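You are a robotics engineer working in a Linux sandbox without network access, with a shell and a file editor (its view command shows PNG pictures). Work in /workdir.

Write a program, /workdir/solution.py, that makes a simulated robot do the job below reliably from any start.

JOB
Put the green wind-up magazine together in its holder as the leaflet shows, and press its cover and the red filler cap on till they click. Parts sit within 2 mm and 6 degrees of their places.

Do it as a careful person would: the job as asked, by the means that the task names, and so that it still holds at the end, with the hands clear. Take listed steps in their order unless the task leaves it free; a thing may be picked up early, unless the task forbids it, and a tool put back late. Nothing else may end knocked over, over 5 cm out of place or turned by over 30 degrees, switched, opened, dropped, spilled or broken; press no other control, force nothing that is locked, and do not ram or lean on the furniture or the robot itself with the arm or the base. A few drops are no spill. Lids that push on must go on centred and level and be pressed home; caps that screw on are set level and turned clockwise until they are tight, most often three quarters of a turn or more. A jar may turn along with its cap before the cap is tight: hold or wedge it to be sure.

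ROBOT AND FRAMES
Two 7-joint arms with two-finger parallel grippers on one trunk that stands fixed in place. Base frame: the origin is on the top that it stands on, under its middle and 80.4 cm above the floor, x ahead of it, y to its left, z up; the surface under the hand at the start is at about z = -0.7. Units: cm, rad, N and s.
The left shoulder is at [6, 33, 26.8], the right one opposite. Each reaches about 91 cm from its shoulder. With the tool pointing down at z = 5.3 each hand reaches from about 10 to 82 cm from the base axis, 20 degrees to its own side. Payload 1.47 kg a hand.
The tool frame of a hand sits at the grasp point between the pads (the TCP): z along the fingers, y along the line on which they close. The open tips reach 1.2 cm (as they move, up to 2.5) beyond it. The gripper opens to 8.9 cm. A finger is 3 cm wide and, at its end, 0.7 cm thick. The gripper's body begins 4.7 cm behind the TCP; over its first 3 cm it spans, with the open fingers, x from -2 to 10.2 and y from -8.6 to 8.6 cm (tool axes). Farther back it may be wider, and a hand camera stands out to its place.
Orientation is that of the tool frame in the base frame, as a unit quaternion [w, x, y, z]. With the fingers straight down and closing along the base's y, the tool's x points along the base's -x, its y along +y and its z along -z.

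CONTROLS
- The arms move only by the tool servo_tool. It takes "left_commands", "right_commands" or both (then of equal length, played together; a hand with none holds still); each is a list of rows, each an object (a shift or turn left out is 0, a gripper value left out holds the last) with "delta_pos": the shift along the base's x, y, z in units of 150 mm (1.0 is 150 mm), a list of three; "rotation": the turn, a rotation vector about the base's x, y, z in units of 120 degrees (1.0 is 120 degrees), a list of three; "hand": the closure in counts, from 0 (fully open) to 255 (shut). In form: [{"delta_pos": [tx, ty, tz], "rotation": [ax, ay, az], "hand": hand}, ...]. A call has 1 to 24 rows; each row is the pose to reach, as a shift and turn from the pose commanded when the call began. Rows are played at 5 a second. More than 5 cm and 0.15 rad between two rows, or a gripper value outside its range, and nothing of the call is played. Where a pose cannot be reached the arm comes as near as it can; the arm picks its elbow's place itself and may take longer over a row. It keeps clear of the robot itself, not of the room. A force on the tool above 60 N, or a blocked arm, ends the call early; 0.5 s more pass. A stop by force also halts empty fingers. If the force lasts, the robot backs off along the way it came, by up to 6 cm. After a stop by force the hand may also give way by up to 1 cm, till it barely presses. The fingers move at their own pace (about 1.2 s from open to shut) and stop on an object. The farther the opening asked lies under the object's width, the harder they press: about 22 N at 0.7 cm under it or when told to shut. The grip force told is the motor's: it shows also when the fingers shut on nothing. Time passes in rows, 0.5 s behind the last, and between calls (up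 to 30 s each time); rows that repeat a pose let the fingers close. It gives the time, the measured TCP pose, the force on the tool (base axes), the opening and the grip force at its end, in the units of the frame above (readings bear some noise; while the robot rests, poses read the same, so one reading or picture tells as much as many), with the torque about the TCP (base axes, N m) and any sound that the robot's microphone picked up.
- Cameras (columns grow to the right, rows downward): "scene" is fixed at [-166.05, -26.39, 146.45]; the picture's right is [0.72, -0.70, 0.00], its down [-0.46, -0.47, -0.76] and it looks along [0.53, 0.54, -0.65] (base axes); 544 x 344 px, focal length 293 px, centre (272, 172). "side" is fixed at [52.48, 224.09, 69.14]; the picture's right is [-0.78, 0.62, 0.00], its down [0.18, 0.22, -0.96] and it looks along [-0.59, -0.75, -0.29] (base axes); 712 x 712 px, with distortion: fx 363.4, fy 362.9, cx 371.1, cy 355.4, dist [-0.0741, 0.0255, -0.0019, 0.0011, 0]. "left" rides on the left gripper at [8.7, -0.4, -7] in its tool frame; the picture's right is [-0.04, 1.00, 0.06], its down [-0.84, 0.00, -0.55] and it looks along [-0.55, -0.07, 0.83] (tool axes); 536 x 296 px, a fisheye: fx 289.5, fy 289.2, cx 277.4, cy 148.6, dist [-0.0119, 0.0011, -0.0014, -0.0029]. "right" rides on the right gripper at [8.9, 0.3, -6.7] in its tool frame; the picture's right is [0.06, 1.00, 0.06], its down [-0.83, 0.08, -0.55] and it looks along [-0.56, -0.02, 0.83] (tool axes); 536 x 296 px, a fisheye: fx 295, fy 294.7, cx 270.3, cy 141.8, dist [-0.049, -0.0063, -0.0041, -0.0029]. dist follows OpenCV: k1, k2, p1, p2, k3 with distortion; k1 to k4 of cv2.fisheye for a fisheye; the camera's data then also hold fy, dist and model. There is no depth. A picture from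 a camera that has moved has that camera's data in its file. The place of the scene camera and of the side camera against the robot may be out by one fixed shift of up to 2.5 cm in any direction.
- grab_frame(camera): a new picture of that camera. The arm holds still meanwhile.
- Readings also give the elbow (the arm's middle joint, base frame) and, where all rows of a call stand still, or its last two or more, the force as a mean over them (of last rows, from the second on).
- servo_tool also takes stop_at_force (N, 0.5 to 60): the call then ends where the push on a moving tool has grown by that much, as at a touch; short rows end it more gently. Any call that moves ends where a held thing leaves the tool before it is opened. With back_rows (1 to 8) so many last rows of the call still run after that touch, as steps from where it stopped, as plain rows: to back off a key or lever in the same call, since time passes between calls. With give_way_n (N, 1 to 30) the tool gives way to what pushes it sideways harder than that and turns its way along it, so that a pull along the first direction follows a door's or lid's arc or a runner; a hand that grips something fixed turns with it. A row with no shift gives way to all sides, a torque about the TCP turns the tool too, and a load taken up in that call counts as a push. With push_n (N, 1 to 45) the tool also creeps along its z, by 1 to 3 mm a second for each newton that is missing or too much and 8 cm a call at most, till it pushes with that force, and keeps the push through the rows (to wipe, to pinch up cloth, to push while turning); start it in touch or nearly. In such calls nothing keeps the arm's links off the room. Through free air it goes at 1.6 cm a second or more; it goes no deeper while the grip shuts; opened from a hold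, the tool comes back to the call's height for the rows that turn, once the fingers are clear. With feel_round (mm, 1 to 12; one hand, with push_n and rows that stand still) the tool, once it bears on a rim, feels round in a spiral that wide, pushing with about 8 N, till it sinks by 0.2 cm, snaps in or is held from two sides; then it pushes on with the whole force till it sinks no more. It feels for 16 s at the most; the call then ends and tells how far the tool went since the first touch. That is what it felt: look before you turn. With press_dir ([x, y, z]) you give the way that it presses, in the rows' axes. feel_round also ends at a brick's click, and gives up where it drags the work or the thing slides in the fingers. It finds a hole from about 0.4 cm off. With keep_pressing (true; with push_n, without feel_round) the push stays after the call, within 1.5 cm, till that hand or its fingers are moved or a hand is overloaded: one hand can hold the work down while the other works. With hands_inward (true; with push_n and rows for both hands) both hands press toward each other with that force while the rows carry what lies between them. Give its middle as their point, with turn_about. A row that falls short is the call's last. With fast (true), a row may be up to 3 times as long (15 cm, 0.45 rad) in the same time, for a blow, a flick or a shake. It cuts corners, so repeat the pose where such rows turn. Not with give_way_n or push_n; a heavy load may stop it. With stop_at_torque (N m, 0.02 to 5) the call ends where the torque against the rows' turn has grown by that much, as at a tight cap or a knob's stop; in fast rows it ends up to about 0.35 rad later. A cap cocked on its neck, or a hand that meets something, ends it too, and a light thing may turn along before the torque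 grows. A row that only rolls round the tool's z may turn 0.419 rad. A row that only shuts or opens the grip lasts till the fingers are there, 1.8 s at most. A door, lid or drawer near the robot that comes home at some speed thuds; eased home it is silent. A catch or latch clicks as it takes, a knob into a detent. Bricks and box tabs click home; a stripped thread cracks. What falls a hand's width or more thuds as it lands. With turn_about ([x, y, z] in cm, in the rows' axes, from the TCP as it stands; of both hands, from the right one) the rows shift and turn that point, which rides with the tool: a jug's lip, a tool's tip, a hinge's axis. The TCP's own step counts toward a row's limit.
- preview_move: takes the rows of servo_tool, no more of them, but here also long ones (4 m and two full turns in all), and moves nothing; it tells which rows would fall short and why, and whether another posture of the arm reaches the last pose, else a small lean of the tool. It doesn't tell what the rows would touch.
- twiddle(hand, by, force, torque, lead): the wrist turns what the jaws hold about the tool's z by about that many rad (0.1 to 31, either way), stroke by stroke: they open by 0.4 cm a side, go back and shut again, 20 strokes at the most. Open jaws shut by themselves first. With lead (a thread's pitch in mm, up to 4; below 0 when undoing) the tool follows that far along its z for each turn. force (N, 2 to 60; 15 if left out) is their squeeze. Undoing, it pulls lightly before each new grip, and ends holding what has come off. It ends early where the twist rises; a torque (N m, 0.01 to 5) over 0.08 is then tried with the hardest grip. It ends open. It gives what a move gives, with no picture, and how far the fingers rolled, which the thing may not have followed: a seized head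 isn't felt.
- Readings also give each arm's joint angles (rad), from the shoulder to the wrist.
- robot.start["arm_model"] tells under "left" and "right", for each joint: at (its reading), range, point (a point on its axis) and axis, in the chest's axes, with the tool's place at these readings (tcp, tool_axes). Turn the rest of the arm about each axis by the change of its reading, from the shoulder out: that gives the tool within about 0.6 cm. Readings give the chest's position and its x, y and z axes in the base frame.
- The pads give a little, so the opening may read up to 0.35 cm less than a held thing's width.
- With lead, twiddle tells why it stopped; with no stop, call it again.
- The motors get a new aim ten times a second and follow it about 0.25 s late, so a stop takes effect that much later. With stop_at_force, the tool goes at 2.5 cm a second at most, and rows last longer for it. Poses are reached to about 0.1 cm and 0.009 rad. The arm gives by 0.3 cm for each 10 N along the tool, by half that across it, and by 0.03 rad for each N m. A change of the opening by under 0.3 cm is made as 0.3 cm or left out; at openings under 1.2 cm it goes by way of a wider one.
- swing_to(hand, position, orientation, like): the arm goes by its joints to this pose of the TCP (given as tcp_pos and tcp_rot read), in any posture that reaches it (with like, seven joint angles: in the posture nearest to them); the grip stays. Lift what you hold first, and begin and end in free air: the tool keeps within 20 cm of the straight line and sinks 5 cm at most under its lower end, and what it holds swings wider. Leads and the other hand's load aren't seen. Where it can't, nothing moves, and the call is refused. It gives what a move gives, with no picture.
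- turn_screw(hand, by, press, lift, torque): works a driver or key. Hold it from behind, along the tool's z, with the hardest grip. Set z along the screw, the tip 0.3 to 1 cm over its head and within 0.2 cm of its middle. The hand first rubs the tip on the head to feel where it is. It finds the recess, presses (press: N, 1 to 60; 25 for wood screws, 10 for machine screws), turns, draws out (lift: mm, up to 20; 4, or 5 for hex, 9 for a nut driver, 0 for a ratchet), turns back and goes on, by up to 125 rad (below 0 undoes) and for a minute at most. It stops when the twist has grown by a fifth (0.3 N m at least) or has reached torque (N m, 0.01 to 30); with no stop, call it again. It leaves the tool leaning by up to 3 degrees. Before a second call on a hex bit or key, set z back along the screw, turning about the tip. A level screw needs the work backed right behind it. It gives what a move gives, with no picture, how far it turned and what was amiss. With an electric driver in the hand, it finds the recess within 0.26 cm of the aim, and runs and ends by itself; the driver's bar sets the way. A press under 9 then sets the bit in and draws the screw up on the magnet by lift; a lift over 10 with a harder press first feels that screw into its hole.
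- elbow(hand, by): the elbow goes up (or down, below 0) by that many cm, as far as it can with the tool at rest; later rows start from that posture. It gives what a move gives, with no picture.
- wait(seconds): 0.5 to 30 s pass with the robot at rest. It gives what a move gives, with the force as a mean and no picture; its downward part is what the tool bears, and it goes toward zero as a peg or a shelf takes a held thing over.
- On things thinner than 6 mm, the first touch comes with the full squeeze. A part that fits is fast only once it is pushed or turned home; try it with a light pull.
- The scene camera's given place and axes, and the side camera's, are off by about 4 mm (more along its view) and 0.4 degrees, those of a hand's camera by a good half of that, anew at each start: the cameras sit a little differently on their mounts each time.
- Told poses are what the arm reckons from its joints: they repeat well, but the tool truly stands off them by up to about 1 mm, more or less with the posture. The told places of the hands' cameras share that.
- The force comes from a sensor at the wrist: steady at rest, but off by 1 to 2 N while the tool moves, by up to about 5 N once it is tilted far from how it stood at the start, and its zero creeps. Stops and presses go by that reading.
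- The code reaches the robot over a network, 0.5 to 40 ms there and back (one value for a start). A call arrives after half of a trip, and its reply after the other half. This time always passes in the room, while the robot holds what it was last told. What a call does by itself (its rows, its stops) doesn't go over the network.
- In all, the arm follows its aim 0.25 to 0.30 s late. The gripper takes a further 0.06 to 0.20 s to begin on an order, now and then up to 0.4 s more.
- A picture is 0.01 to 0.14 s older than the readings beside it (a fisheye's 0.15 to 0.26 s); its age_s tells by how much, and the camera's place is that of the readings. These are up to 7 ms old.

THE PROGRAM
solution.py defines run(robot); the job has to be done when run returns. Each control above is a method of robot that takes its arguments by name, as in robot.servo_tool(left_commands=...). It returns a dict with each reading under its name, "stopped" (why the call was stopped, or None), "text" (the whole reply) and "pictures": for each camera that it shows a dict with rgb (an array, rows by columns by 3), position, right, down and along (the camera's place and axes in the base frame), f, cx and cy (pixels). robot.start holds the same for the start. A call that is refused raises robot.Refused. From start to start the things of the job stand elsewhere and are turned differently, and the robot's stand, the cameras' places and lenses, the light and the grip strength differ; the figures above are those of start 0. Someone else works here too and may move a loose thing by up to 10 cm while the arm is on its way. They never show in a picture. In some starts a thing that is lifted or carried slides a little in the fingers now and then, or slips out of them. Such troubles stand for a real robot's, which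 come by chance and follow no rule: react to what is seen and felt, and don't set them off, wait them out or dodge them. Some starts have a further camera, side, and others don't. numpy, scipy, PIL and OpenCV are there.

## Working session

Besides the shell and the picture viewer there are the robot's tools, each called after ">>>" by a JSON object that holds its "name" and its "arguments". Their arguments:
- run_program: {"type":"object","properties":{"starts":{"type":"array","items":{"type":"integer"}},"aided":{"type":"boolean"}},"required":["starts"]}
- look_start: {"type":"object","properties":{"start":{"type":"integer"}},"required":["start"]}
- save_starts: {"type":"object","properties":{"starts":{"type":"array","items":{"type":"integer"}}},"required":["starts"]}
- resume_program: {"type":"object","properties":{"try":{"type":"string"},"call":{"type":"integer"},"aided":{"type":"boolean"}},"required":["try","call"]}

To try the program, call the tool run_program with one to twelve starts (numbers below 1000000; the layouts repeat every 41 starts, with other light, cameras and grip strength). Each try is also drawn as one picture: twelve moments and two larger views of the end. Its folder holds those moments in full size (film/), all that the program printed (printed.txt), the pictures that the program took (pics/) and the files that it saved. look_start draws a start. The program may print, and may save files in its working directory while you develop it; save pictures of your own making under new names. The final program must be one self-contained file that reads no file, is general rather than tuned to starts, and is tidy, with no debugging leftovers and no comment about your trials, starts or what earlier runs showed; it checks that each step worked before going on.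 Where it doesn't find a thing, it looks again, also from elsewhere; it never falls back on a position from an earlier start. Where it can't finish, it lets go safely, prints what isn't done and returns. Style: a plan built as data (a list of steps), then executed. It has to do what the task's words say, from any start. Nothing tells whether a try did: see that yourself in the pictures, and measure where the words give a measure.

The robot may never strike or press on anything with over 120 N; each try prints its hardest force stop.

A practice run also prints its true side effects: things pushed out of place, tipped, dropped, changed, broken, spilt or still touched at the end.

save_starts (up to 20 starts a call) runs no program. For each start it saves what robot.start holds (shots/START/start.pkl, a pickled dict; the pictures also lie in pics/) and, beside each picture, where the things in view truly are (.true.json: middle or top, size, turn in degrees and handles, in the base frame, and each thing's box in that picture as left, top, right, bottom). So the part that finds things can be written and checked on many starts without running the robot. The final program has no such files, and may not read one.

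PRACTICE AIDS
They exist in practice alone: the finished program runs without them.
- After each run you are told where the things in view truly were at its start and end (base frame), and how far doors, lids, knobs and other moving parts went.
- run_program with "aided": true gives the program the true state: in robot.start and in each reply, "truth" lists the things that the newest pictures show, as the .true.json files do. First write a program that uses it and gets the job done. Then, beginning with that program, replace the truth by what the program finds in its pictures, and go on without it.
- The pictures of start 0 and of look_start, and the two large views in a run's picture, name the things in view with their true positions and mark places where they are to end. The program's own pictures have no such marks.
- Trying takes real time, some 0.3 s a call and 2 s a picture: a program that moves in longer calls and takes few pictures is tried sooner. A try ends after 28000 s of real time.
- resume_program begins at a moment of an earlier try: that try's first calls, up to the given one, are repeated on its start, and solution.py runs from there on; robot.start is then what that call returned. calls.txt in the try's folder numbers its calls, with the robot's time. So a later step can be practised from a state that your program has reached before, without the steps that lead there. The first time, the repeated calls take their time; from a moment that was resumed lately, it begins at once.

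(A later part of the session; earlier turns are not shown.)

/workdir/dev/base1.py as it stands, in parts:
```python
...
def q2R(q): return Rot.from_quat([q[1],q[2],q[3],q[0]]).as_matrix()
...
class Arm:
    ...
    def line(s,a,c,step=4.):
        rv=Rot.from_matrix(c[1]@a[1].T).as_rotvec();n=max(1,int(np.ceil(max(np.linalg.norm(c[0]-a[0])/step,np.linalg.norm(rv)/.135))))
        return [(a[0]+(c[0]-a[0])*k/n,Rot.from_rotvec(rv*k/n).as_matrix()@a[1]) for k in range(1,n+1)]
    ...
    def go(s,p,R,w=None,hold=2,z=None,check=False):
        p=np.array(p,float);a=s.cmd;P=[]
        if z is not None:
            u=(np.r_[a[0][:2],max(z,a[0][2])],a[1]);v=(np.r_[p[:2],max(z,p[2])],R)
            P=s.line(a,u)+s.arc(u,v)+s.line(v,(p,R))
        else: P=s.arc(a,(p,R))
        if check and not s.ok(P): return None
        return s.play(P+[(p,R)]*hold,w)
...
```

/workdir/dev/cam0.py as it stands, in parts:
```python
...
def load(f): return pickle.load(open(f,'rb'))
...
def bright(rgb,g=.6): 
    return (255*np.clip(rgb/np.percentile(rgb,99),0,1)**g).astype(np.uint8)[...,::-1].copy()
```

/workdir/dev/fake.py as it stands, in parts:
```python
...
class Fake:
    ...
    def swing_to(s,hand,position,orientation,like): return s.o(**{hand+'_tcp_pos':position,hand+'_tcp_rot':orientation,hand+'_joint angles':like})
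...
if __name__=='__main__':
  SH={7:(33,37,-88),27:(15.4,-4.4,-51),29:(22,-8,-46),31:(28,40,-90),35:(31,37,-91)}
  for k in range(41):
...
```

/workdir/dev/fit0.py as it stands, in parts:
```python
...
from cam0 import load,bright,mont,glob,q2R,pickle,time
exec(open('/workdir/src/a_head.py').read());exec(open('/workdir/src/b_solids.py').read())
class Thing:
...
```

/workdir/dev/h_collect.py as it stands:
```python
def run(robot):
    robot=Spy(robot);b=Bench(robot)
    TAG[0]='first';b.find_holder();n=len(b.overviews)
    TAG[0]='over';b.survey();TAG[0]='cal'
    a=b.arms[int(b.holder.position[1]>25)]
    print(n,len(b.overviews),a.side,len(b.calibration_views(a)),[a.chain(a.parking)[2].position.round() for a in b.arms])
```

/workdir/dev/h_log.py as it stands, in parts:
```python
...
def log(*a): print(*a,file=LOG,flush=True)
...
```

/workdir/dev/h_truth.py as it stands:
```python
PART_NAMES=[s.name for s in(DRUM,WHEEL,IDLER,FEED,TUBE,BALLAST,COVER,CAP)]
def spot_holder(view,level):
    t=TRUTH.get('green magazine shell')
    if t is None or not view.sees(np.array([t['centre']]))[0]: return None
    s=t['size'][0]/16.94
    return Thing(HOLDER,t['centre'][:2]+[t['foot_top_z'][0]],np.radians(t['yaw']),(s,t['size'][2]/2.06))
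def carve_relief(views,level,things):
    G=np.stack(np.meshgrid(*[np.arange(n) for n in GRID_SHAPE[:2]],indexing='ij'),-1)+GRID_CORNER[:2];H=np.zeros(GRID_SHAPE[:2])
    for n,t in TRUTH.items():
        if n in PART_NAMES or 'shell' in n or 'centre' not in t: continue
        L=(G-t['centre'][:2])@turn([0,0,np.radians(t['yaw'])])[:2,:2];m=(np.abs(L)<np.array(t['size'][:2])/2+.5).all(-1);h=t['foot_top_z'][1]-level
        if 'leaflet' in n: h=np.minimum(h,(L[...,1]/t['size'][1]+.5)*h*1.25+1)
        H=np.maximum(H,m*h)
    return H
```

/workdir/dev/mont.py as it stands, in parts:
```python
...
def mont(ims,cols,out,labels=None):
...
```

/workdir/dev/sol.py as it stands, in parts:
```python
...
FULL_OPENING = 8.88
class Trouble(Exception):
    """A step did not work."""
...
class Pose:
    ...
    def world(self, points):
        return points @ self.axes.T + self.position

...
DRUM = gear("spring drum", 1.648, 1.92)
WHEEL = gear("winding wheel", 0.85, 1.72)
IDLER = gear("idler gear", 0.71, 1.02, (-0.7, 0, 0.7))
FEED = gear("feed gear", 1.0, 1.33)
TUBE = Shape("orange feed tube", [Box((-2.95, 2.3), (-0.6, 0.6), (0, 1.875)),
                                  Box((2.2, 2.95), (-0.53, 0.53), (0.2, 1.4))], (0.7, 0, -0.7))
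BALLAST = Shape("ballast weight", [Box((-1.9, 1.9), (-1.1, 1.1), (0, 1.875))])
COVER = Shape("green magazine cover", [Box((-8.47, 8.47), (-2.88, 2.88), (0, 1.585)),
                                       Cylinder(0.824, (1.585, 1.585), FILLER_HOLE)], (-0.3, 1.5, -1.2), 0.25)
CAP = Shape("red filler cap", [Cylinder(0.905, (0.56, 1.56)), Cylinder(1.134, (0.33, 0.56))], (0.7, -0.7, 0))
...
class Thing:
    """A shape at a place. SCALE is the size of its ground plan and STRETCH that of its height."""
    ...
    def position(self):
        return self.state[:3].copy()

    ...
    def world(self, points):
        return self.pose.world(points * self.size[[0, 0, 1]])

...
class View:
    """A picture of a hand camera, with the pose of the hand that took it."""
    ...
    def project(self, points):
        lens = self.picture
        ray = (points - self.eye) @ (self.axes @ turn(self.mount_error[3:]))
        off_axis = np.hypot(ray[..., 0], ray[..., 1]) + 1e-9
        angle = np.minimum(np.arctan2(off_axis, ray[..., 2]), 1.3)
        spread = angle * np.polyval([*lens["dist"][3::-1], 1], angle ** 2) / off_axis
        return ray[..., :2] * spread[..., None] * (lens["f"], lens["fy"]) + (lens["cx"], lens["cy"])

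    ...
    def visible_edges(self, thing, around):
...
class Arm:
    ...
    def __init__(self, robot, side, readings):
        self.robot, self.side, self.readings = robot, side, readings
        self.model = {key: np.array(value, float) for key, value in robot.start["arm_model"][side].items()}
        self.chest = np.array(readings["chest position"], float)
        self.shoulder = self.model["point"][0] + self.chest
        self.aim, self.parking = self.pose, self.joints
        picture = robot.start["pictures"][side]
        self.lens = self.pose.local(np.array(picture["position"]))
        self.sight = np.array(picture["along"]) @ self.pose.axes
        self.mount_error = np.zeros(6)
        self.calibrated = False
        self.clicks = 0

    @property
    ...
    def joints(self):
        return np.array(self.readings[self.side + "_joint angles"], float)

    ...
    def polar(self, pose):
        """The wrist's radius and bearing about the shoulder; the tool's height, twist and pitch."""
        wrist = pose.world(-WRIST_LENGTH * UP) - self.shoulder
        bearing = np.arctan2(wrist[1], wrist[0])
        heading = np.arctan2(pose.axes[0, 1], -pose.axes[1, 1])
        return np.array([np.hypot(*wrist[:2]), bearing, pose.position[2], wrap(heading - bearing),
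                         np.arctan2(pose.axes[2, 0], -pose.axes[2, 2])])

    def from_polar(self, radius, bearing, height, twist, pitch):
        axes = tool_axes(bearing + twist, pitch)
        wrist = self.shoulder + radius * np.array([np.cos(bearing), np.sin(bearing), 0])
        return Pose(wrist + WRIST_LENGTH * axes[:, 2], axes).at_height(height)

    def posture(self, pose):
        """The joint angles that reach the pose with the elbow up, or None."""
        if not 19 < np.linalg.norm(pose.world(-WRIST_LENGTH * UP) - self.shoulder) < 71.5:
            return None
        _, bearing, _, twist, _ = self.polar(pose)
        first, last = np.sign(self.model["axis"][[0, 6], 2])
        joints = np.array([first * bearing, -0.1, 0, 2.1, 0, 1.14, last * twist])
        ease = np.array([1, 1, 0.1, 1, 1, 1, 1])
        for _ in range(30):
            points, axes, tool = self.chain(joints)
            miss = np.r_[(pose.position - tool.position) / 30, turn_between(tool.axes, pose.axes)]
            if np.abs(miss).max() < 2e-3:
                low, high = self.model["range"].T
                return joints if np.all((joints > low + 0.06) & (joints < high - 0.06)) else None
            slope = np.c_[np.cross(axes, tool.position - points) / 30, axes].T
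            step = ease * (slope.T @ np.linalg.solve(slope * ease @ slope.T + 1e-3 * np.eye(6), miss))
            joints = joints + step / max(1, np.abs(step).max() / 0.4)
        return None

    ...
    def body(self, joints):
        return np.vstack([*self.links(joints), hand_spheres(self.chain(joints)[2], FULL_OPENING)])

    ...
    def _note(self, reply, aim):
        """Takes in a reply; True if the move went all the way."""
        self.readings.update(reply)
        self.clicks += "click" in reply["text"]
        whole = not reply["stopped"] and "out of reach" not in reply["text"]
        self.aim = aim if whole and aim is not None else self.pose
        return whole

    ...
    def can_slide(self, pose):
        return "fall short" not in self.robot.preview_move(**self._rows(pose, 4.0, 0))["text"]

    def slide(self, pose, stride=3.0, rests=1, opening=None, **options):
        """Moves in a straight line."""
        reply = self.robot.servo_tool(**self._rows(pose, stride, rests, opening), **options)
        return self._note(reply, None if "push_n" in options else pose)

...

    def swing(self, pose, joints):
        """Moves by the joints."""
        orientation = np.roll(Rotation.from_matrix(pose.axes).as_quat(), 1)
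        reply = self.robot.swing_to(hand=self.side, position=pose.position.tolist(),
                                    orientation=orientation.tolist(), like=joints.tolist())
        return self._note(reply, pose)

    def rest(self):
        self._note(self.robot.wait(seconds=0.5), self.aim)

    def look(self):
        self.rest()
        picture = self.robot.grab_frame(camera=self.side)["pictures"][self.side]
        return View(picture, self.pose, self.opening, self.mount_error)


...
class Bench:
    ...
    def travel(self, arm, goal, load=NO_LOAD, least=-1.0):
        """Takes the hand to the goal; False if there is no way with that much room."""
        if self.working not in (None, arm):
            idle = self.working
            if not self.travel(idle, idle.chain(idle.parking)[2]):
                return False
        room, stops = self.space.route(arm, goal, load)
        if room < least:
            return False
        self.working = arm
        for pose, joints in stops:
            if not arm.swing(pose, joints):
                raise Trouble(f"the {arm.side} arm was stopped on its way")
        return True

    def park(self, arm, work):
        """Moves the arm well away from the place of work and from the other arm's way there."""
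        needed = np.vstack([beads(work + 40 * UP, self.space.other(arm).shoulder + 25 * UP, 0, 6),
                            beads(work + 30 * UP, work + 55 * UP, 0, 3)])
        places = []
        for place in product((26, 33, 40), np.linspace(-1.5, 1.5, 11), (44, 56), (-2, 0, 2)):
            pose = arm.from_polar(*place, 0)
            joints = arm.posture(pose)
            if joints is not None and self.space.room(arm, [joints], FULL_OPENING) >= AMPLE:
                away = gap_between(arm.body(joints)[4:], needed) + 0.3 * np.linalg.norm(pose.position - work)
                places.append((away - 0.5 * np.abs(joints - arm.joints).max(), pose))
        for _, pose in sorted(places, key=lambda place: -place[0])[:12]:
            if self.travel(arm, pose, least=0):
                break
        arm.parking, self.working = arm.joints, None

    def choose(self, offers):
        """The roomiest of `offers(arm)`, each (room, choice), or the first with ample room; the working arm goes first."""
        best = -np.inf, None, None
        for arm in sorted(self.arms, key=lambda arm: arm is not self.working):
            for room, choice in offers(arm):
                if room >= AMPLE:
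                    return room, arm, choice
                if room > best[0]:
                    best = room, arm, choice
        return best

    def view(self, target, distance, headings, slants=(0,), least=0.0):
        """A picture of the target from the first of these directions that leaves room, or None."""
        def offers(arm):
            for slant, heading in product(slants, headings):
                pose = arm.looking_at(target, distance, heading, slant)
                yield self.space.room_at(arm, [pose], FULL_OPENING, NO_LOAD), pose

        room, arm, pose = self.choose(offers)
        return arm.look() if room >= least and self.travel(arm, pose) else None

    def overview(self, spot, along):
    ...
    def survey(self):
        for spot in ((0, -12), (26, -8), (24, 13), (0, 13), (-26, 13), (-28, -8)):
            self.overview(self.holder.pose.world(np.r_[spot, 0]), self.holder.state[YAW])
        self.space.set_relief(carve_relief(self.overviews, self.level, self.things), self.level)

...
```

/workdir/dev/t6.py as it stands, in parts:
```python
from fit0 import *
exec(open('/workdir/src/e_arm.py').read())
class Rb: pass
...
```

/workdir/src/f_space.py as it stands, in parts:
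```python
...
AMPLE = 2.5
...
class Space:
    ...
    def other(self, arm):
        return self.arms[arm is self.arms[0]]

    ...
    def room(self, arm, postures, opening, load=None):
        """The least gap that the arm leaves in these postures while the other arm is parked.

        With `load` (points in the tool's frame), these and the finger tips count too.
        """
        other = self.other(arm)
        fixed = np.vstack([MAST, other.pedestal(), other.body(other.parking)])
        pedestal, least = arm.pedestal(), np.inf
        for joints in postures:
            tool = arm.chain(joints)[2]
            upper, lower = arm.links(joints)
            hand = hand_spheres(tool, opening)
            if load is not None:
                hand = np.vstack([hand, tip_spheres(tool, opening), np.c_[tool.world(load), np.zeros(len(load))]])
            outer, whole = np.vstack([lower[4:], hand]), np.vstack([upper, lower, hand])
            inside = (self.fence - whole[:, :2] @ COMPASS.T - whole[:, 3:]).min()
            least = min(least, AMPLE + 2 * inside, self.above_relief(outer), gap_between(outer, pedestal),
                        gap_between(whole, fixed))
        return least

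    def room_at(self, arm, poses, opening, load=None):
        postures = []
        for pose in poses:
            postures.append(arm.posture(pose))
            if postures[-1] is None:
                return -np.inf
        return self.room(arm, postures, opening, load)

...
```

>>> {"name": "run_program", "arguments": {"starts": [35,31,7,4,29,1,2,3,5,6,8,9], "aided": true}}

```text
start 35: the program crashed; ended at 23 s after 16 calls; force stops 0; side effects: none; picture: runs/010_start35/film.png
truly, at the start (base frame, cm): winding wheel middle [19.9, 41.3, 0.0], turned 87.0 degrees; spring drum middle [11.1, 47.4, 0.0], turned 84.0 degrees; idler gear middle [25.7, 26.4, 0.0], turned -74.0 degrees; feed gear middle [35.2, 66.4, 0.0], turned 110.0 degrees; orange feed tube middle [20.8, 50.2, 0.0], turned -168.0 degrees; ballast weight middle [34.4, 50.4, 0.0], turned 56.0 degrees; green magazine cover middle [47.8, 33.7, -0.1], turned 75.0 degrees; red filler cap middle [21.3, 26.9, -0.1], turned 81.0 degrees; pen pot middle [44.3, 9.9, 4.2], turned -104.0 degrees; brass thumb nut middle [30.6, -9.0, 4.9], turned -91.0 degrees; wooden roof middle [17.8, 77.7, 1.2], turned 11.0 degrees; black crank middle [30.8, -17.3, 5.6], turned -91.0 degrees; black clamp nut middle [-2.6, 90.3, 0.1], turned -105.0 degrees; grey loader cover middle [30.9, -16.1, 3.5], turned -91.0 degrees; black clamp nut middle [4.1, 96.5, 0.1], turned -122.0 degrees; blue loader body middle [30.8, -16.7, 3.0], turned -91.0 degrees
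truly, at the end (base frame, cm): winding wheel middle [19.9, 41.3, 0.0], turned 87.0 degrees; spring drum middle [11.1, 47.4, 0.0], turned 84.0 degrees; idler gear middle [25.7, 26.4, 0.0], turned -74.0 degrees; feed gear middle [35.2, 66.4, 0.0], turned 110.0 degrees; orange feed tube middle [20.8, 50.2, 0.0], turned -168.0 degrees; ballast weight middle [34.4, 50.4, 0.0], turned 56.0 degrees; green magazine cover middle [47.8, 33.7, -0.1], turned 75.0 degrees; red filler cap middle [21.3, 26.9, -0.1], turned 81.0 degrees; pen pot middle [44.3, 9.9, 4.2], turned -104.0 degrees; green magazine shell middle [31.9, 36.2, 1.1], turned -91.0 degrees
Traceback (most recent call last):
  File "solution.py", line 797, in run
    TAG[0]='over';b.survey();TAG[0]='cal'
                  ~~~~~~~~^^
  File "solution.py", line 733, in survey
    self.overview(self.holder.pose.world(np.r_[spot, 0]), self.holder.state[YAW])
    ~~~~~~~~~~~~~^^^^^^^^^^^^^^^^^^^^^^^^^^^^^^^^^^^^^^^^^^^^^^^^^^^^^^^^^^^^^^^^
  File "solution.py", line 707, in overview
    view = self.view(np.r_[spot[:2], self.level], SURVEY_HEIGHT, headings, (0, 0.25), least=1.0)
  File "solution.py", line 702, in view
    return arm.look() if room >= least and self.travel(arm, pose) else None
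                                           ~~~~~~~~~~~^^^^^^^^^^^
  File "solution.py", line 663, in travel
    if not arm.swing(pose, joints):
           ~~~~~~~~~^^^^^^^^^^^^^^
  File "solution.py", line 516, in swing
    reply = self.robot.swing_to(hand=self.side, position=pose.position.tolist(),
  File "solution.py", line 759, in call
    try: o=getattr(s.r,name)(**k)
           ~~~~~~~~~~~~~~~~~^^^^^
Refused: it found no way there; nothing moved

start 31: the program ran to its end; ended at 77 s after 62 calls; force stops 0; side effects: none; picture: runs/010_start31/film.png
truly, at the start (base frame, cm): winding wheel middle [19.4, 19.7, -0.1], turned 95.0 degrees; spring drum middle [36.5, 66.0, -0.1], turned 165.0 degrees; idler gear middle [12.8, 51.9, -0.1], turned -122.0 degrees; feed gear middle [37.4, 35.8, -0.1], turned -94.0 degrees; orange feed tube middle [22.2, 26.9, -0.1], turned 24.0 degrees; ballast weight middle [21.5, 64.0, -0.1], turned -12.0 degrees; green magazine cover middle [33.3, 46.7, -0.2], turned -76.0 degrees; red filler cap middle [12.0, 45.1, -0.2], turned 34.0 degrees; yellow pellet bottle middle [37.6, 19.6, 6.2], turned 177.0 degrees; loader leaflet middle [65.2, -6.4, 12.7], turned -83.0 degrees; brass thumb nut middle [28.8, -4.0, 4.2], turned -83.0 degrees; black crank middle [30.1, -11.7, 4.8], turned -83.0 degrees; wooden roof middle [3.8, 80.3, 1.3], turned -17.0 degrees; grey loader cover middle [30.0, -10.5, 3.0], turned -83.0 degrees; blue loader body middle [30.0, -11.1, 2.5], turned -83.0 degrees; brass thumb nut middle [30.3, -17.1, 4.2], turned -83.0 degrees
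truly, at the end (base frame, cm): winding wheel middle [19.4, 19.7, -0.1], turned 95.0 degrees; spring drum middle [36.5, 66.0, -0.1], turned 165.0 degrees; idler gear middle [12.8, 51.9, -0.1], turned -122.0 degrees; feed gear middle [37.4, 35.8, -0.1], turned -94.0 degrees; orange feed tube middle [22.2, 26.9, -0.1], turned 24.0 degrees; ballast weight middle [21.5, 64.0, -0.1], turned -12.0 degrees; green magazine cover middle [33.3, 46.7, -0.2], turned -76.0 degrees; red filler cap middle [12.0, 45.1, -0.2], turned 34.0 degrees; green magazine shell middle [23.7, 43.6, 0.9], turned -83.0 degrees; yellow pellet bottle middle [37.6, 19.6, 6.2], turned 177.0 degrees; magazine leaflet middle [57.2, 51.4, 12.7], turned -81.0 degrees
2 8 left 6 [array([ 33., -14.,  56.]), array([27., 18., 56.])]

start 7: the program ran to its end; ended at 66 s after 61 calls; force stops 0; side effects: none; picture: runs/010_start7/film.png
truly, at the start (base frame, cm): winding wheel middle [42.3, 45.3, 0.6], turned -80.0 degrees; spring drum middle [7.5, 59.8, 0.6], turned -143.0 degrees; idler gear middle [16.4, 34.5, 0.6], turned -109.0 degrees; feed gear middle [37.2, 53.7, 0.6], turned 70.0 degrees; orange feed tube middle [30.1, 23.8, 0.6], turned 62.0 degrees; ballast weight middle [16.8, 13.3, 0.6], turned 65.0 degrees; green magazine cover middle [27.1, 70.1, 0.5], turned -19.0 degrees; red filler cap middle [21.3, 24.0, 0.5], turned 15.0 degrees; yellow pellet bottle middle [39.9, 14.5, 6.8], turned 25.0 degrees; loader leaflet middle [64.2, -10.6, 14.4], turned -88.0 degrees; brass thumb nut middle [28.0, -4.8, 5.2], turned -88.0 degrees; black crank middle [28.8, -13.2, 5.9], turned -88.0 degrees; grey loader cover middle [28.7, -12.0, 3.9], turned -88.0 degrees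; wooden roof middle [6.9, 86.4, 1.7], turned 7.0 degrees; blue loader body middle [28.8, -12.6, 3.4], turned -88.0 degrees; brass thumb nut middle [28.6, -19.1, 5.2], turned -88.0 degrees
truly, at the end (base frame, cm): winding wheel middle [42.3, 45.3, 0.6], turned -80.0 degrees; spring drum middle [7.5, 59.8, 0.6], turned -143.0 degrees; idler gear middle [16.4, 34.5, 0.6], turned -109.0 degrees; feed gear middle [37.2, 53.7, 0.6], turned 70.0 degrees; orange feed tube middle [30.1, 23.8, 0.6], turned 62.0 degrees; ballast weight middle [16.8, 13.3, 0.6], turned 65.0 degrees; green magazine cover middle [27.1, 70.1, 0.5], turned -19.0 degrees; red filler cap middle [21.3, 24.0, 0.5], turned 15.0 degrees; green magazine shell middle [26.6, 42.5, 1.7], turned -88.0 degrees; magazine leaflet middle [59.6, 47.2, 14.4], turned -88.0 degrees; yellow pellet bottle middle [39.9, 14.5, 6.8], turned 25.0 degrees
2 8 left 6 [array([ 33., -14.,  56.]), array([ 8., 66., 56.])]

start 4: the program ran to its end; ended at 84 s after 63 calls; force stops 0; side effects: none; picture: runs/010_start4/film.png
truly, at the start (base frame, cm): winding wheel middle [47.1, -10.5, 0.1], turned 171.0 degrees; spring drum middle [43.3, 4.2, 0.1], turned -96.0 degrees; idler gear middle [17.3, -11.4, 0.1], turned 158.0 degrees; feed gear middle [50.0, -4.5, 0.1], turned -116.0 degrees; orange feed tube middle [27.5, 17.0, 0.1], turned 46.0 degrees; green magazine cover middle [37.7, -0.4, -0.1], turned -24.0 degrees; red filler cap middle [39.5, 8.2, -0.1], turned -154.0 degrees; magazine leaflet middle [54.8, 16.1, 12.7], turned -47.0 degrees; yellow pellet bottle middle [22.9, -28.0, 6.3], turned 46.0 degrees; green magazine shell middle [27.7, -7.0, 1.0], turned -48.0 degrees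; brass thumb nut middle [58.0, -40.8, 4.2], turned -48.0 degrees; grey loader cover middle [62.7, -45.3, 3.0], turned -48.0 degrees; black crank middle [63.5, -46.2, 4.8], turned -48.0 degrees; blue loader body middle [63.1, -45.8, 2.6], turned -48.0 degrees; brass thumb nut middle [66.8, -50.4, 4.2], turned -48.0 degrees
truly, at the end (base frame, cm): winding wheel middle [47.1, -10.5, 0.1], turned 171.0 degrees; spring drum middle [43.3, 4.2, 0.1], turned -96.0 degrees; idler gear middle [17.3, -11.4, 0.1], turned 158.0 degrees; feed gear middle [50.0, -4.5, 0.1], turned -116.0 degrees; orange feed tube middle [27.5, 17.0, 0.1], turned 46.0 degrees; ballast weight middle [10.8, 0.1, 0.1], turned -154.0 degrees; green magazine cover middle [37.7, -0.4, -0.1], turned -24.0 degrees; red filler cap middle [39.5, 8.2, -0.1], turned -154.0 degrees; green magazine shell middle [27.7, -7.0, 1.0], turned -48.0 degrees; yellow pellet bottle middle [22.9, -28.0, 6.3], turned 46.0 degrees; magazine leaflet middle [54.8, 16.1, 12.7], turned -47.0 degrees; wooden roof middle [-9.2, 14.6, 1.2], turned 58.0 degrees
1 7 right 6 [array([ 20., -70.,  56.]), array([31., 25., 56.])]

start 29: the program ran to its end; ended at 88 s after 65 calls; force stops 0; side effects: none; picture: runs/010_start29/film.png
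truly, at the start (base frame, cm): winding wheel middle [22.8, 12.0, 0.3], turned 6.0 degrees; spring drum middle [7.2, 13.5, 0.3], turned -28.0 degrees; idler gear middle [27.5, -27.6, 0.3], turned 9.0 degrees; feed gear middle [46.0, -9.4, 0.3], turned 9.0 degrees; orange feed tube middle [34.7, -2.7, 0.3], turned -1.0 degrees; ballast weight middle [21.6, 3.8, 0.3], turned -133.0 degrees; green magazine cover middle [13.9, -15.8, 0.1], turned -55.0 degrees; red filler cap middle [0.1, -14.2, 0.1], turned -50.0 degrees; brass thumb nut middle [50.8, -39.9, 4.7], turned -48.0 degrees; black crank middle [56.6, -45.7, 5.4], turned -48.0 degrees; grey loader cover middle [55.8, -44.8, 3.5], turned -48.0 degrees; blue loader body middle [56.2, -45.3, 3.0], turned -48.0 degrees; magazine leaflet middle [47.4, 14.6, 12.8], turned -46.0 degrees; brass thumb nut middle [60.1, -50.2, 4.7], turned -48.0 degrees; yellow pellet bottle middle [39.0, -19.8, 6.1], turned -112.0 degrees; pen pot middle [38.2, -45.9, 4.2], turned 75.0 degrees
truly, at the end (base frame, cm): winding wheel middle [22.8, 12.0, 0.3], turned 6.0 degrees; spring drum middle [7.2, 13.5, 0.3], turned -28.0 degrees; idler gear middle [27.5, -27.6, 0.3], turned 9.0 degrees; feed gear middle [46.0, -9.4, 0.3], turned 9.0 degrees; orange feed tube middle [34.7, -2.7, 0.3], turned -1.0 degrees; ballast weight middle [21.6, 3.8, 0.3], turned -133.0 degrees; green magazine cover middle [13.9, -15.8, 0.1], turned -55.0 degrees; red filler cap middle [0.1, -14.2, 0.1], turned -50.0 degrees; green magazine shell middle [20.8, -6.3, 1.3], turned -48.0 degrees; yellow pellet bottle middle [39.0, -19.8, 6.1], turned -112.0 degrees; magazine leaflet middle [47.4, 14.6, 12.8], turned -46.0 degrees; wooden roof middle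 [-12.0, 15.4, 1.3], turned 36.0 degrees
1 7 right 6 [array([ 20., -70.,  56.]), array([27., 18., 56.])]

start 1: the program ran to its end; ended at 104 s after 74 calls; force stops 0; side effects: none; picture: runs/010_start1/film.png
truly, at the start (base frame, cm): winding wheel middle [40.5, 28.9, 0.5], turned -22.0 degrees; spring drum middle [19.0, 33.0, 0.5], turned -9.0 degrees; idler gear middle [27.9, -3.9, 0.5], turned 95.0 degrees; feed gear middle [21.4, 27.3, 0.5], turned 16.0 degrees; orange feed tube middle [14.5, 13.5, 0.5], turned 98.0 degrees; ballast weight middle [8.5, 12.4, 0.5], turned -83.0 degrees; green magazine cover middle [41.6, 10.3, 0.4], turned -63.0 degrees; red filler cap middle [15.3, -17.4, 0.4], turned 80.0 degrees; magazine leaflet middle [60.8, 20.3, 12.7], turned -88.0 degrees; green magazine shell middle [26.5, 11.8, 1.5], turned -88.0 degrees; wooden roof middle [12.1, 54.1, 1.8], turned -1.0 degrees; pen pot middle [31.7, -26.1, 4.8], turned -22.0 degrees
truly, at the end (base frame, cm): winding wheel middle [40.5, 28.9, 0.5], turned -22.0 degrees; spring drum middle [19.0, 33.0, 0.5], turned -9.0 degrees; idler gear middle [27.9, -3.9, 0.5], turned 95.0 degrees; feed gear middle [21.4, 27.3, 0.5], turned 16.0 degrees; orange feed tube middle [14.5, 13.5, 0.5], turned 98.0 degrees; ballast weight middle [8.5, 12.4, 0.5], turned -83.0 degrees; green magazine cover middle [41.6, 10.3, 0.4], turned -63.0 degrees; red filler cap middle [15.3, -17.4, 0.4], turned 80.0 degrees; green magazine shell middle [26.5, 11.8, 1.5], turned -88.0 degrees; magazine leaflet middle [60.8, 20.3, 12.7], turned -88.0 degrees; pen pot middle [31.7, -26.1, 4.8], turned -22.0 degrees
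1 7 right 6 [array([ 31., -41.,  56.]), array([20., 70., 56.])]

start 2: the program ran to its end; ended at 100 s after 71 calls; force stops 0; side effects: none; picture: runs/010_start2/film.png
truly, at the start (base frame, cm): winding wheel middle [42.9, 14.5, 0.7], turned -38.0 degrees; spring drum middle [18.8, 36.5, 0.7], turned -145.0 degrees; idler gear middle [47.5, 11.2, 0.7], turned -176.0 degrees; feed gear middle [36.6, 37.3, 0.7], turned -159.0 degrees; orange feed tube middle [21.0, -3.6, 0.7], turned 145.0 degrees; ballast weight middle [15.5, 12.7, 0.7], turned -11.0 degrees; green magazine cover middle [35.7, -5.5, 0.6], turned 179.0 degrees; red filler cap middle [16.9, 19.5, 0.6], turned -131.0 degrees; brass thumb nut middle [26.9, -27.0, 4.9], turned -95.0 degrees; green magazine shell middle [31.1, 18.3, 1.7], turned -95.0 degrees; black crank middle [26.7, -34.6, 5.5], turned -95.0 degrees; grey loader cover middle [26.8, -33.5, 3.7], turned -95.0 degrees; magazine leaflet middle [62.5, 9.9, 13.3], turned -94.0 degrees; blue loader body middle [26.7, -34.1, 3.3], turned -95.0 degrees; loader leaflet middle [61.0, -36.4, 13.3], turned -95.0 degrees; brass thumb nut middle [25.8, -39.9, 4.9], turned -95.0 degrees
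truly, at the end (base frame, cm): winding wheel middle [42.9, 14.5, 0.7], turned -38.0 degrees; spring drum middle [18.8, 36.5, 0.7], turned -145.0 degrees; idler gear middle [47.5, 11.2, 0.7], turned -176.0 degrees; feed gear middle [36.6, 37.3, 0.7], turned -159.0 degrees; orange feed tube middle [21.0, -3.6, 0.7], turned 145.0 degrees; ballast weight middle [15.5, 12.7, 0.7], turned -11.0 degrees; green magazine cover middle [35.7, -5.5, 0.6], turned 179.0 degrees; red filler cap middle [16.9, 19.5, 0.6], turned -131.0 degrees; green magazine shell middle [31.1, 18.3, 1.7], turned -95.0 degrees; magazine leaflet middle [62.5, 9.9, 13.3], turned -94.0 degrees; wooden roof middle [18.1, 57.3, 1.8], turned 20.0 degrees; brass thumb nut middle [26.9, -27.0, 4.9], turned -95.0 degrees
1 7 right 6 [array([ 39., -33.,  56.]), array([ 9., 73., 56.])]

start 3: the program ran to its end; ended at 103 s after 77 calls; force stops 0; side effects: none; picture: runs/010_start3/film.png
truly, at the start (base frame, cm): winding wheel middle [20.5, 6.0, 0.9], turned -92.0 degrees; spring drum middle [46.7, 2.1, 0.9], turned 48.0 degrees; idler gear middle [38.2, 22.9, 0.9], turned -133.0 degrees; feed gear middle [45.1, 32.1, 0.9], turned 102.0 degrees; orange feed tube middle [11.8, -6.4, 0.9], turned 101.0 degrees; ballast weight middle [45.9, -4.9, 0.9], turned 13.0 degrees; green magazine cover middle [38.3, 11.1, 0.7], turned 95.0 degrees; red filler cap middle [29.9, 28.0, 0.7], turned -109.0 degrees; magazine leaflet middle [62.0, 17.3, 13.9], turned -83.0 degrees; green magazine shell middle [27.7, 12.1, 1.9], turned -84.0 degrees; pen pot middle [35.2, -20.5, 5.0], turned -74.0 degrees; yellow pellet bottle middle [52.9, 53.1, 7.0], turned 120.0 degrees
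truly, at the end (base frame, cm): winding wheel middle [20.5, 6.0, 0.9], turned -92.0 degrees; spring drum middle [46.7, 2.1, 0.9], turned 48.0 degrees; idler gear middle [38.2, 22.9, 0.9], turned -133.0 degrees; feed gear middle [45.1, 32.1, 0.9], turned 102.0 degrees; orange feed tube middle [11.8, -6.4, 0.9], turned 101.0 degrees; ballast weight middle [45.9, -4.9, 0.9], turned 13.0 degrees; green magazine cover middle [38.3, 11.1, 0.7], turned 95.0 degrees; red filler cap middle [29.9, 28.0, 0.7], turned -109.0 degrees; green magazine shell middle [27.7, 12.1, 1.9], turned -84.0 degrees; magazine leaflet middle [62.0, 17.3, 13.9], turned -83.0 degrees; pen pot middle [35.2, -20.5, 5.0], turned -74.0 degrees; wooden roof middle [9.7, 49.9, 2.1], turned -3.0 degrees
1 7 right 6 [array([ 31., -41.,  56.]), array([31., 64., 56.])]

start 5: the program crashed; ended at 50 s after 38 calls; force stops 0; side effects: none; picture: runs/010_start5/film.png
truly, at the start (base frame, cm): winding wheel middle [15.7, 14.2, 0.2], turned -59.0 degrees; spring drum middle [30.7, 36.4, 0.2], turned 67.0 degrees; idler gear middle [41.1, 17.6, 0.2], turned -144.0 degrees; feed gear middle [18.4, 1.7, 0.2], turned 179.0 degrees; orange feed tube middle [17.3, 7.9, 0.2], turned -34.0 degrees; ballast weight middle [43.7, 0.8, 0.2], turned -150.0 degrees; green magazine cover middle [37.3, -14.2, 0.1], turned 90.0 degrees; red filler cap middle [40.4, 25.1, 0.0], turned -22.0 degrees; pen pot middle [44.2, 37.1, 4.5], turned 38.0 degrees; green magazine shell middle [28.1, 9.3, 1.2], turned -94.0 degrees; magazine leaflet middle [65.0, 14.8, 13.4], turned -91.0 degrees; wooden roof middle [19.7, 52.0, 1.5], turned 5.0 degrees; yellow pellet bottle middle [40.4, -42.4, 6.6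], turned -122.0 degrees; brass thumb nut middle [24.5, -39.8, 4.6], turned -94.0 degrees
truly, at the end (base frame, cm): winding wheel middle [15.7, 14.2, 0.2], turned -59.0 degrees; spring drum middle [30.7, 36.4, 0.2], turned 67.0 degrees; idler gear middle [41.1, 17.6, 0.2], turned -144.0 degrees; feed gear middle [18.4, 1.7, 0.2], turned 179.0 degrees; orange feed tube middle [17.3, 7.9, 0.2], turned -34.0 degrees; ballast weight middle [43.7, 0.8, 0.2], turned -150.0 degrees; green magazine cover middle [37.3, -14.2, 0.1], turned 90.0 degrees; red filler cap middle [40.4, 25.1, 0.0], turned -22.0 degrees; pen pot middle [44.2, 37.1, 4.5], turned 38.0 degrees; magazine leaflet middle [65.0, 14.8, 13.4], turned -91.0 degrees; green magazine shell middle [28.1, 9.3, 1.2], turned -94.0 degrees
Traceback (most recent call last):
  File "solution.py", line 797, in run
    TAG[0]='over';b.survey();TAG[0]='cal'
                  ~~~~~~~~^^
  File "solution.py", line 733, in survey
    self.overview(self.holder.pose.world(np.r_[spot, 0]), self.holder.state[YAW])
    ~~~~~~~~~~~~~^^^^^^^^^^^^^^^^^^^^^^^^^^^^^^^^^^^^^^^^^^^^^^^^^^^^^^^^^^^^^^^^
  File "solution.py", line 707, in overview
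    view = self.view(np.r_[spot[:2], self.level], SURVEY_HEIGHT, headings, (0, 0.25), least=1.0)
  File "solution.py", line 702, in view
    return arm.look() if room >= least and self.travel(arm, pose) else None
                                           ~~~~~~~~~~~^^^^^^^^^^^
  File "solution.py", line 663, in travel
    if not arm.swing(pose, joints):
           ~~~~~~~~~^^^^^^^^^^^^^^
  File "solution.py", line 516, in swing
    reply = self.robot.swing_to(hand=self.side, position=pose.position.tolist(),
  File "solution.py", line 759, in call
    try: o=getattr(s.r,name)(**k)
           ~~~~~~~~~~~~~~~~~^^^^^
Refused: it found no way there; nothing moved

start 6: the program ran to its end; ended at 86 s after 68 calls; force stops 0; side effects: none; picture: runs/010_start6/film.png
truly, at the start (base frame, cm): winding wheel middle [19.4, 3.3, 0.2], turned 172.0 degrees; spring drum middle [15.9, 18.6, 0.2], turned -19.0 degrees; idler gear middle [36.7, 25.1, 0.2], turned -136.0 degrees; feed gear middle [13.7, -0.1, 0.2], turned -107.0 degrees; orange feed tube middle [33.1, 34.6, 0.2], turned 28.0 degrees; ballast weight middle [47.5, -11.2, 0.2], turned -139.0 degrees; green magazine cover middle [45.0, 4.6, 0.1], turned 166.0 degrees; red filler cap middle [14.6, 28.6, 0.1], turned 61.0 degrees; magazine leaflet middle [65.4, 4.7, 12.7], turned -93.0 degrees; green magazine shell middle [30.2, 7.4, 1.3], turned -93.0 degrees; pen pot middle [30.8, -24.7, 4.3], turned 40.0 degrees; yellow pellet bottle middle [63.2, 43.0, 6.3], turned 37.0 degrees; wooden roof middle [23.6, 51.8, 1.3], turned -9.0 degrees; target rail middle [23.8, 67.7, 0.0], turned -7.0 degrees
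truly, at the end (base frame, cm): winding wheel middle [19.4, 3.3, 0.2], turned 172.0 degrees; spring drum middle [15.9, 18.6, 0.2], turned -19.0 degrees; idler gear middle [36.7, 25.1, 0.2], turned -136.0 degrees; feed gear middle [13.7, -0.1, 0.2], turned -107.0 degrees; orange feed tube middle [33.1, 34.6, 0.2], turned 28.0 degrees; ballast weight middle [47.5, -11.2, 0.2], turned -139.0 degrees; green magazine cover middle [45.0, 4.6, 0.1], turned 166.0 degrees; red filler cap middle [14.6, 28.6, 0.1], turned 61.0 degrees; green magazine shell middle [30.2, 7.4, 1.3], turned -93.0 degrees; pen pot middle [30.8, -24.7, 4.3], turned 40.0 degrees; magazine leaflet middle [65.4, 4.7, 12.7], turned -93.0 degrees
1 7 right 6 [array([ 27., -48.,  56.]), array([31., 64., 56.])]

start 8: the program ran to its end; ended at 87 s after 65 calls; force stops 0; side effects: none; picture: runs/010_start8/film.png
truly, at the start (base frame, cm): winding wheel middle [30.7, 18.9, 0.6], turned -60.0 degrees; spring drum middle [41.9, 22.3, 0.6], turned -23.0 degrees; idler gear middle [36.7, 18.2, 0.6], turned 100.0 degrees; feed gear middle [33.9, -18.4, 0.6], turned 173.0 degrees; orange feed tube middle [50.7, -1.0, 0.6], turned 110.0 degrees; ballast weight middle [10.5, 7.3, 0.6], turned 131.0 degrees; green magazine cover middle [41.1, 4.1, 0.4], turned -98.0 degrees; red filler cap middle [17.6, 10.9, 0.4], turned -74.0 degrees; yellow pellet bottle middle [49.1, -23.5, 6.7], turned -11.0 degrees; magazine leaflet middle [65.2, 10.2, 13.5], turned -92.0 degrees; green magazine shell middle [30.2, 6.3, 1.5], turned -91.0 degrees; brass thumb nut middle [29.0, -40.9, 4.7], turned -91.0 degrees
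truly, at the end (base frame, cm): winding wheel middle [30.7, 18.9, 0.6], turned -60.0 degrees; spring drum middle [41.9, 22.3, 0.6], turned -23.0 degrees; idler gear middle [36.7, 18.2, 0.6], turned 100.0 degrees; feed gear middle [33.9, -18.4, 0.6], turned 173.0 degrees; orange feed tube middle [50.7, -1.0, 0.6], turned 110.0 degrees; ballast weight middle [10.5, 7.3, 0.6], turned 131.0 degrees; green magazine cover middle [41.1, 4.1, 0.4], turned -98.0 degrees; red filler cap middle [17.6, 10.9, 0.4], turned -74.0 degrees; green magazine shell middle [30.2, 6.3, 1.5], turned -91.0 degrees; magazine leaflet middle [65.2, 10.2, 13.5], turned -92.0 degrees; yellow pellet bottle middle [49.1, -23.5, 6.7], turned -11.0 degrees
1 7 right 6 [array([ 27., -48.,  56.]), array([31., 64., 56.])]

start 9: the program ran to its end; ended at 89 s after 68 calls; force stops 0; side effects: none; picture: runs/010_start9/film.png
truly, at the start (base frame, cm): winding wheel middle [6.8, 13.9, 0.4], turned 25.0 degrees; spring drum middle [21.7, 2.4, 0.4], turned 139.0 degrees; idler gear middle [41.6, 15.5, 0.4], turned -53.0 degrees; feed gear middle [13.9, 9.4, 0.4], turned 83.0 degrees; orange feed tube middle [43.3, 25.2, 0.4], turned 97.0 degrees; ballast weight middle [25.3, -14.0, 0.4], turned -67.0 degrees; green magazine cover middle [27.2, 22.2, 0.2], turned -168.0 degrees; red filler cap middle [12.8, -1.0, 0.2], turned -170.0 degrees; magazine leaflet middle [63.2, -4.2, 13.8], turned -99.0 degrees; yellow pellet bottle middle [39.8, -14.0, 6.7], turned 40.0 degrees; green magazine shell middle [29.9, 2.4, 1.5], turned -97.0 degrees; pen pot middle [60.1, 36.5, 4.6], turned -63.0 degrees; wooden roof middle [24.9, 54.2, 1.5], turned 1.0 degrees; target rail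 middle [30.8, 68.6, 0.2], turned 6.0 degrees
truly, at the end (base frame, cm): winding wheel middle [6.8, 13.9, 0.4], turned 25.0 degrees; spring drum middle [21.7, 2.4, 0.4], turned 139.0 degrees; idler gear middle [41.6, 15.5, 0.4], turned -53.0 degrees; feed gear middle [13.9, 9.4, 0.4], turned 83.0 degrees; orange feed tube middle [43.3, 25.2, 0.4], turned 97.0 degrees; ballast weight middle [25.3, -14.0, 0.4], turned -67.0 degrees; green magazine cover middle [27.2, 22.2, 0.2], turned -168.0 degrees; red filler cap middle [12.8, -1.0, 0.2], turned -170.0 degrees; green magazine shell middle [29.9, 2.4, 1.5], turned -97.0 degrees; yellow pellet bottle middle [39.8, -14.0, 6.7], turned 40.0 degrees; magazine leaflet middle [63.2, -4.2, 13.8], turned -99.0 degrees; pen pot middle [60.1, 36.5, 4.6], turned -63.0 degrees
1 7 right 6 [array([ 33., -52.,  56.]), array([39., 56., 56.])]
```

```bash
cd /workdir
tail -7 runs/010_start35/log.txt | cut -c1-200; tail -9 runs/010_start5/log.txt | cut -c1-200; grep -h "route\|pic" runs/010_start31/log.txt | head -30 | cut -c1-100
```

```text
 route left [ 8.829 72.9   56.   ] room 9.5 1 0.0s
  #12 t18.5 swing l [8.78, 72.89, 55.99] F [-0.3, 0.2, 0.3] w 8.88 0.0  
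 route right [23.851 33.879 35.   ] room 3.3 4 0.0s
  #13 t20.2 swing r [38.56, -7.53, 50.75] F [0.2, -0.1, 0.4] w 8.88 0.1  
  #14 t21.8 swing r [42.29, 5.85, 45.51] F [0.3, 0.2, 0.3] w 8.88 0.0  
  #15 t23.4 swing r [37.5, 22.6, 40.27] F [-0.4, 0.5, -0.1] w 8.88 0.0  
REFUSED swing_to it found no way there; nothing moved
  #30 t44.1 swing r [37.73, -1.93, 35.56] F [0.2, -0.1, 0.0] w 8.89 0.1  
  #31 t45.3 swing r [36.88, 9.55, 35.58] F [0.4, -0.3, 0.3] w 8.89 0.0  
  #33 pic 005_over
 route right [39.564 31.649 35.609] room 3.9 2 0.0s
  #34 t47.6 swing r [39.46, 21.07, 35.6] F [-0.2, -0.2, -0.1] w 8.89 0.0  
  #35 t49.0 swing r [39.53, 31.56, 35.65] F [0.1, -0.3, 0.6] w 8.89 0.1  
  #37 pic 006_over
 route right [23.457 33.755 35.609] room 3.1 1 0.0s
REFUSED swing_to it found no way there; nothing moved
 route left [ 8.334 65.927 56.   ] room 2.4 1 0.0s
 route right [28.773  8.892 35.044] room 3.4 2 0.0s
  #7 pic 001_first
 route right [29.106 25.749 35.044] room 2.7 1 0.0s
  #10 pic 002_first
 route right [ 33.236 -14.357  56.   ] room 4.4 3 0.0s
 route left [27.459 18.329 56.   ] room 9.5 3 0.0s
 route left [13.558 46.258 35.249] room 3.5 2 0.0s
  #20 pic 003_over
 route left [14.808 18.587 35.249] room 2.5 4 0.2s
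  #26 pic 004_over
 route left [35.407 23.131 35.249] room 3.2 2 0.0s
  #30 pic 005_over
 route left [32.482 46.953 35.249] room 3.2 2 0.0s
  #34 pic 006_over
 route left [29.314 72.759 35.249] room 3.5 3 0.0s
  #39 pic 007_over
 route left [ 8.227 72.185 35.249] room 3.3 1 0.0s
  #42 pic 008_over
 route left [26.6   46.901  8.482] room 7.2 2 0.0s
  #46 pic 009_cal
 route left [25.296 47.694  8.482] room 7.2 1 0.0s
  #49 pic 010_cal
 route left [22.291 47.762  8.482] room 6.0 1 0.0s
  #52 pic 011_cal
 route left [25.109 39.438  8.482] room 3.2 2 0.0s
  #56 pic 012_cal
 route left [27.455 41.318  8.482] room 6.4 1 0.0s
  #59 pic 013_cal
 route left [28.009 42.74   8.482] room 7.2 1 0.0s
```

```bash
cd /workdir && python - <<'E'
h=open('src/h_bench.py').read()
i=h.index('    def park');j=h.index('    def choose')
h=h[:i]+'''    def park(self, arm, work):
        """Moves the arm high up, away from the place of work and as far to its own side as it may go."""
        side, places = np.sign(arm.shoulder[1]), []
        for radius, outward, twist in product((26, 33, 40), np.linspace(-0.6, 1.5, 8), (-2, 0, 2)):
            pose = arm.from_polar(radius, side * outward, 56, twist, 0)
            if self.space.room_at(arm, [pose], FULL_OPENING) >= AMPLE:
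                merit = np.hypot(*(pose.position - work)[:2]) + 10 * outward - abs(twist - arm.polar(arm.aim)[3])
                places.append((merit, pose))
        for _, pose in sorted(places, key=lambda place: -place[0])[:12]:
            if self.travel(arm, pose, least=0):
                break
        arm.parking, self.working = arm.joints, None

'''+h[j:]
h=h.replace('''            if not arm.swing(pose, joints):
                raise Trouble(f"the {arm.side} arm was stopped on its way")
        return True
''','''            if not arm.swing(pose, joints):
                return False
        return True
''').replace('''        for pose, joints in stops:
            if not arm.swing(pose, joints):
                return False
        return True
''','''        return all(arm.swing(pose, joints) for pose, joints in stops)
''')
h=h.replace('''        room, arm, pose = self.choose(offers)
        return arm.look() if room >= least and self.travel(arm, pose) else None
''','''        for _ in range(3):
            room, arm, pose = self.choose(offers)
            if room < least:
                break
            if self.travel(arm, pose):
                return arm.look()
        return None
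''')
h=h.replace('''        if room < least:
            return False
        self.working = arm''','''        if room < least:
            arm.barred.append(goal)
            return False
        self.working = arm''')
open('src/h_bench.py','w').write(h)
e=open('src/e_arm.py').read()
i=e.index('    def swing');j=e.index('    def rest')
e=e[:i]+'''    def swing(self, pose, joints):
        """Moves by the joints; where that is refused, a short way in a straight line."""
        orientation = np.roll(Rotation.from_matrix(pose.axes).as_quat(), 1)
        try:
            return self._note(self.robot.swing_to(hand=self.side, position=pose.position.tolist(),
                                                  orientation=orientation.tolist(), like=joints.tolist()), pose)
        except self.robot.Refused:
            if pose.apart(self.aim) < 25 and self.can_slide(pose):
                return self.slide(pose)
            self.barred.append(pose)
            return False

'''+e[j:]
e=e.replace("        self.clicks = 0\n","        self.clicks, self.barred = 0, []\n")
e=e.replace('''            return None
        _, bearing, _, twist, _''','''            return None
        if any(pose.apart(barred) < 1.5 for barred in self.barred):
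            return None
        _, bearing, _, twist, _''')
open('src/e_arm.py','w').write(e)
a=open('src/a_head.py').read()
a+='''
    def apart(self, other):
        """The distance to another pose, with a radian counted as 10 cm."""
        return np.linalg.norm(self.position - other.position) + 7 * np.linalg.norm(self.axes - other.axes)
'''
open('src/a_head.py','w').write(a)
f=open('src/f_space.py').read()
f=f.replace("other.body(other.parking)])","other.body(other.parking) + (0, 0, 0, 2.5)])")
open('src/f_space.py','w').write(f)
E
dev/build.sh dev/h_log.py dev/h_truth.py dev/h_collect.py; sed -i 's/7:(33,37,-88)/7:(26.6,42.5,-88)/; s/31:(28,40,-90)/31:(23.7,43.6,-83)/; s/29:(22,-8,-46)/29:(20.8,-6.3,-48)/' dev/fake.py; python dev/fake.py | awk 'NR==1||NR==5||NR==8||NR==28||NR==30||NR==32||NR==36||/FAIL/'
cat > dev/d.py <<'E'
import sys,os;sys.path.insert(0,'/workdir/dev')
from cam0 import load,bright,mont,glob,q2R,pickle,time
import sol
from sol import *
def view(f,me=None):
    d=load(f);h=d['hand'];r=d['read']
    v=View(d['pic'],Pose(np.array(r[h+'_tcp_pos'],float),q2R(r[h+'_tcp_rot'])),r[h+'_opening'],np.zeros(6) if me is None else me[h]);v.T=d['T'];v.hand=h;v.f=f;return v
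def views(run,tag,me=None): return [view(f,me) for f in sorted(glob.glob(f'{run}/*_{tag}.pkl'))]
def draw(v,things,sc=2,around=()):
    im=cv2.resize(bright(v.picture['rgb']),None,fx=sc,fy=sc,interpolation=cv2.INTER_CUBIC)
    for t in things:
        for u in v.project(t.world(v.visible_edges(t,[*things,*around])[:,0])): cv2.circle(im,tuple(int(round(x*16)) for x in (u+.5)*sc-.5),12,(255,0,255),-1,cv2.LINE_AA,4)
    return im
def crop(im,u,w,h):
    im=cv2.copyMakeBorder(im,h,h,w,w,0);x,y=np.clip(np.array(u,int),0,np.array(im.shape[1::-1])-[2*w,2*h])+[w,h];return im[y-h//2:y+h//2,x-w//2:x+w//2]
SH=dict((s.name,s) for s in(DRUM,WHEEL,IDLER,FEED,TUBE,BALLAST,COVER,CAP))
def true_size(T): return (T['green magazine cover']['size'][0]/16.94,(T['green magazine cover']['size'][2]+T['green magazine shell']['size'][2]+T['winding wheel']['size'][2]+T['red filler cap']['size'][2])/(1.585+2.04+1.875+1.56))
def true_thing(T,shape):
    t=T[shape.name if shape.name in T else 'green magazine shell'];return Thing(shape,t['centre'][:2]+[t['foot_top_z'][0]],np.radians(t['yaw']),true_size(T))
E
python - <<'E'
import sys;sys.path.insert(0,'dev')
from d import *
V=views('runs/010_start9','first')+views('runs/010_start9','over')+views('runs/010_start3','over')[:5]
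mont([bright(v.picture['rgb'],.8) for v in V],3,'dev/a.png')
E
```

```text
810 solution.py
0 (28.9, 9.5) first [28.  7. 35.] 7 [array([26. , -0.6]), array([33. ,  1.5])] 35 2s
4 (27.7, -7.0) first [28.  3. 35.] 7 [array([40. , -1.2]), array([26. , -0.3])] 29 1s
7 (26.6, 42.5) first [29.  5. 35.] 7 [array([33. ,  0.6]), array([40. ,  1.5])] 29 1s
27 (15.4, -4.4) first [20.  5. 35.] 7 [array([40. , -1.5]), array([40. , -0.6])] 42 2s
29 (20.8, -6.3) first [28.  4. 35.] 7 [array([40. , -1.2]), array([26. , -0.6])] 30 1s
31 (23.7, 43.6) first [29.  9. 35.] 7 [array([33. ,  0.6]), array([40. ,  1.5])] 30 1s
35 (31, 37) first [25. 11. 35.] 7 [array([33. ,  0.6]), array([40. ,  1.5])] 25 1s
```

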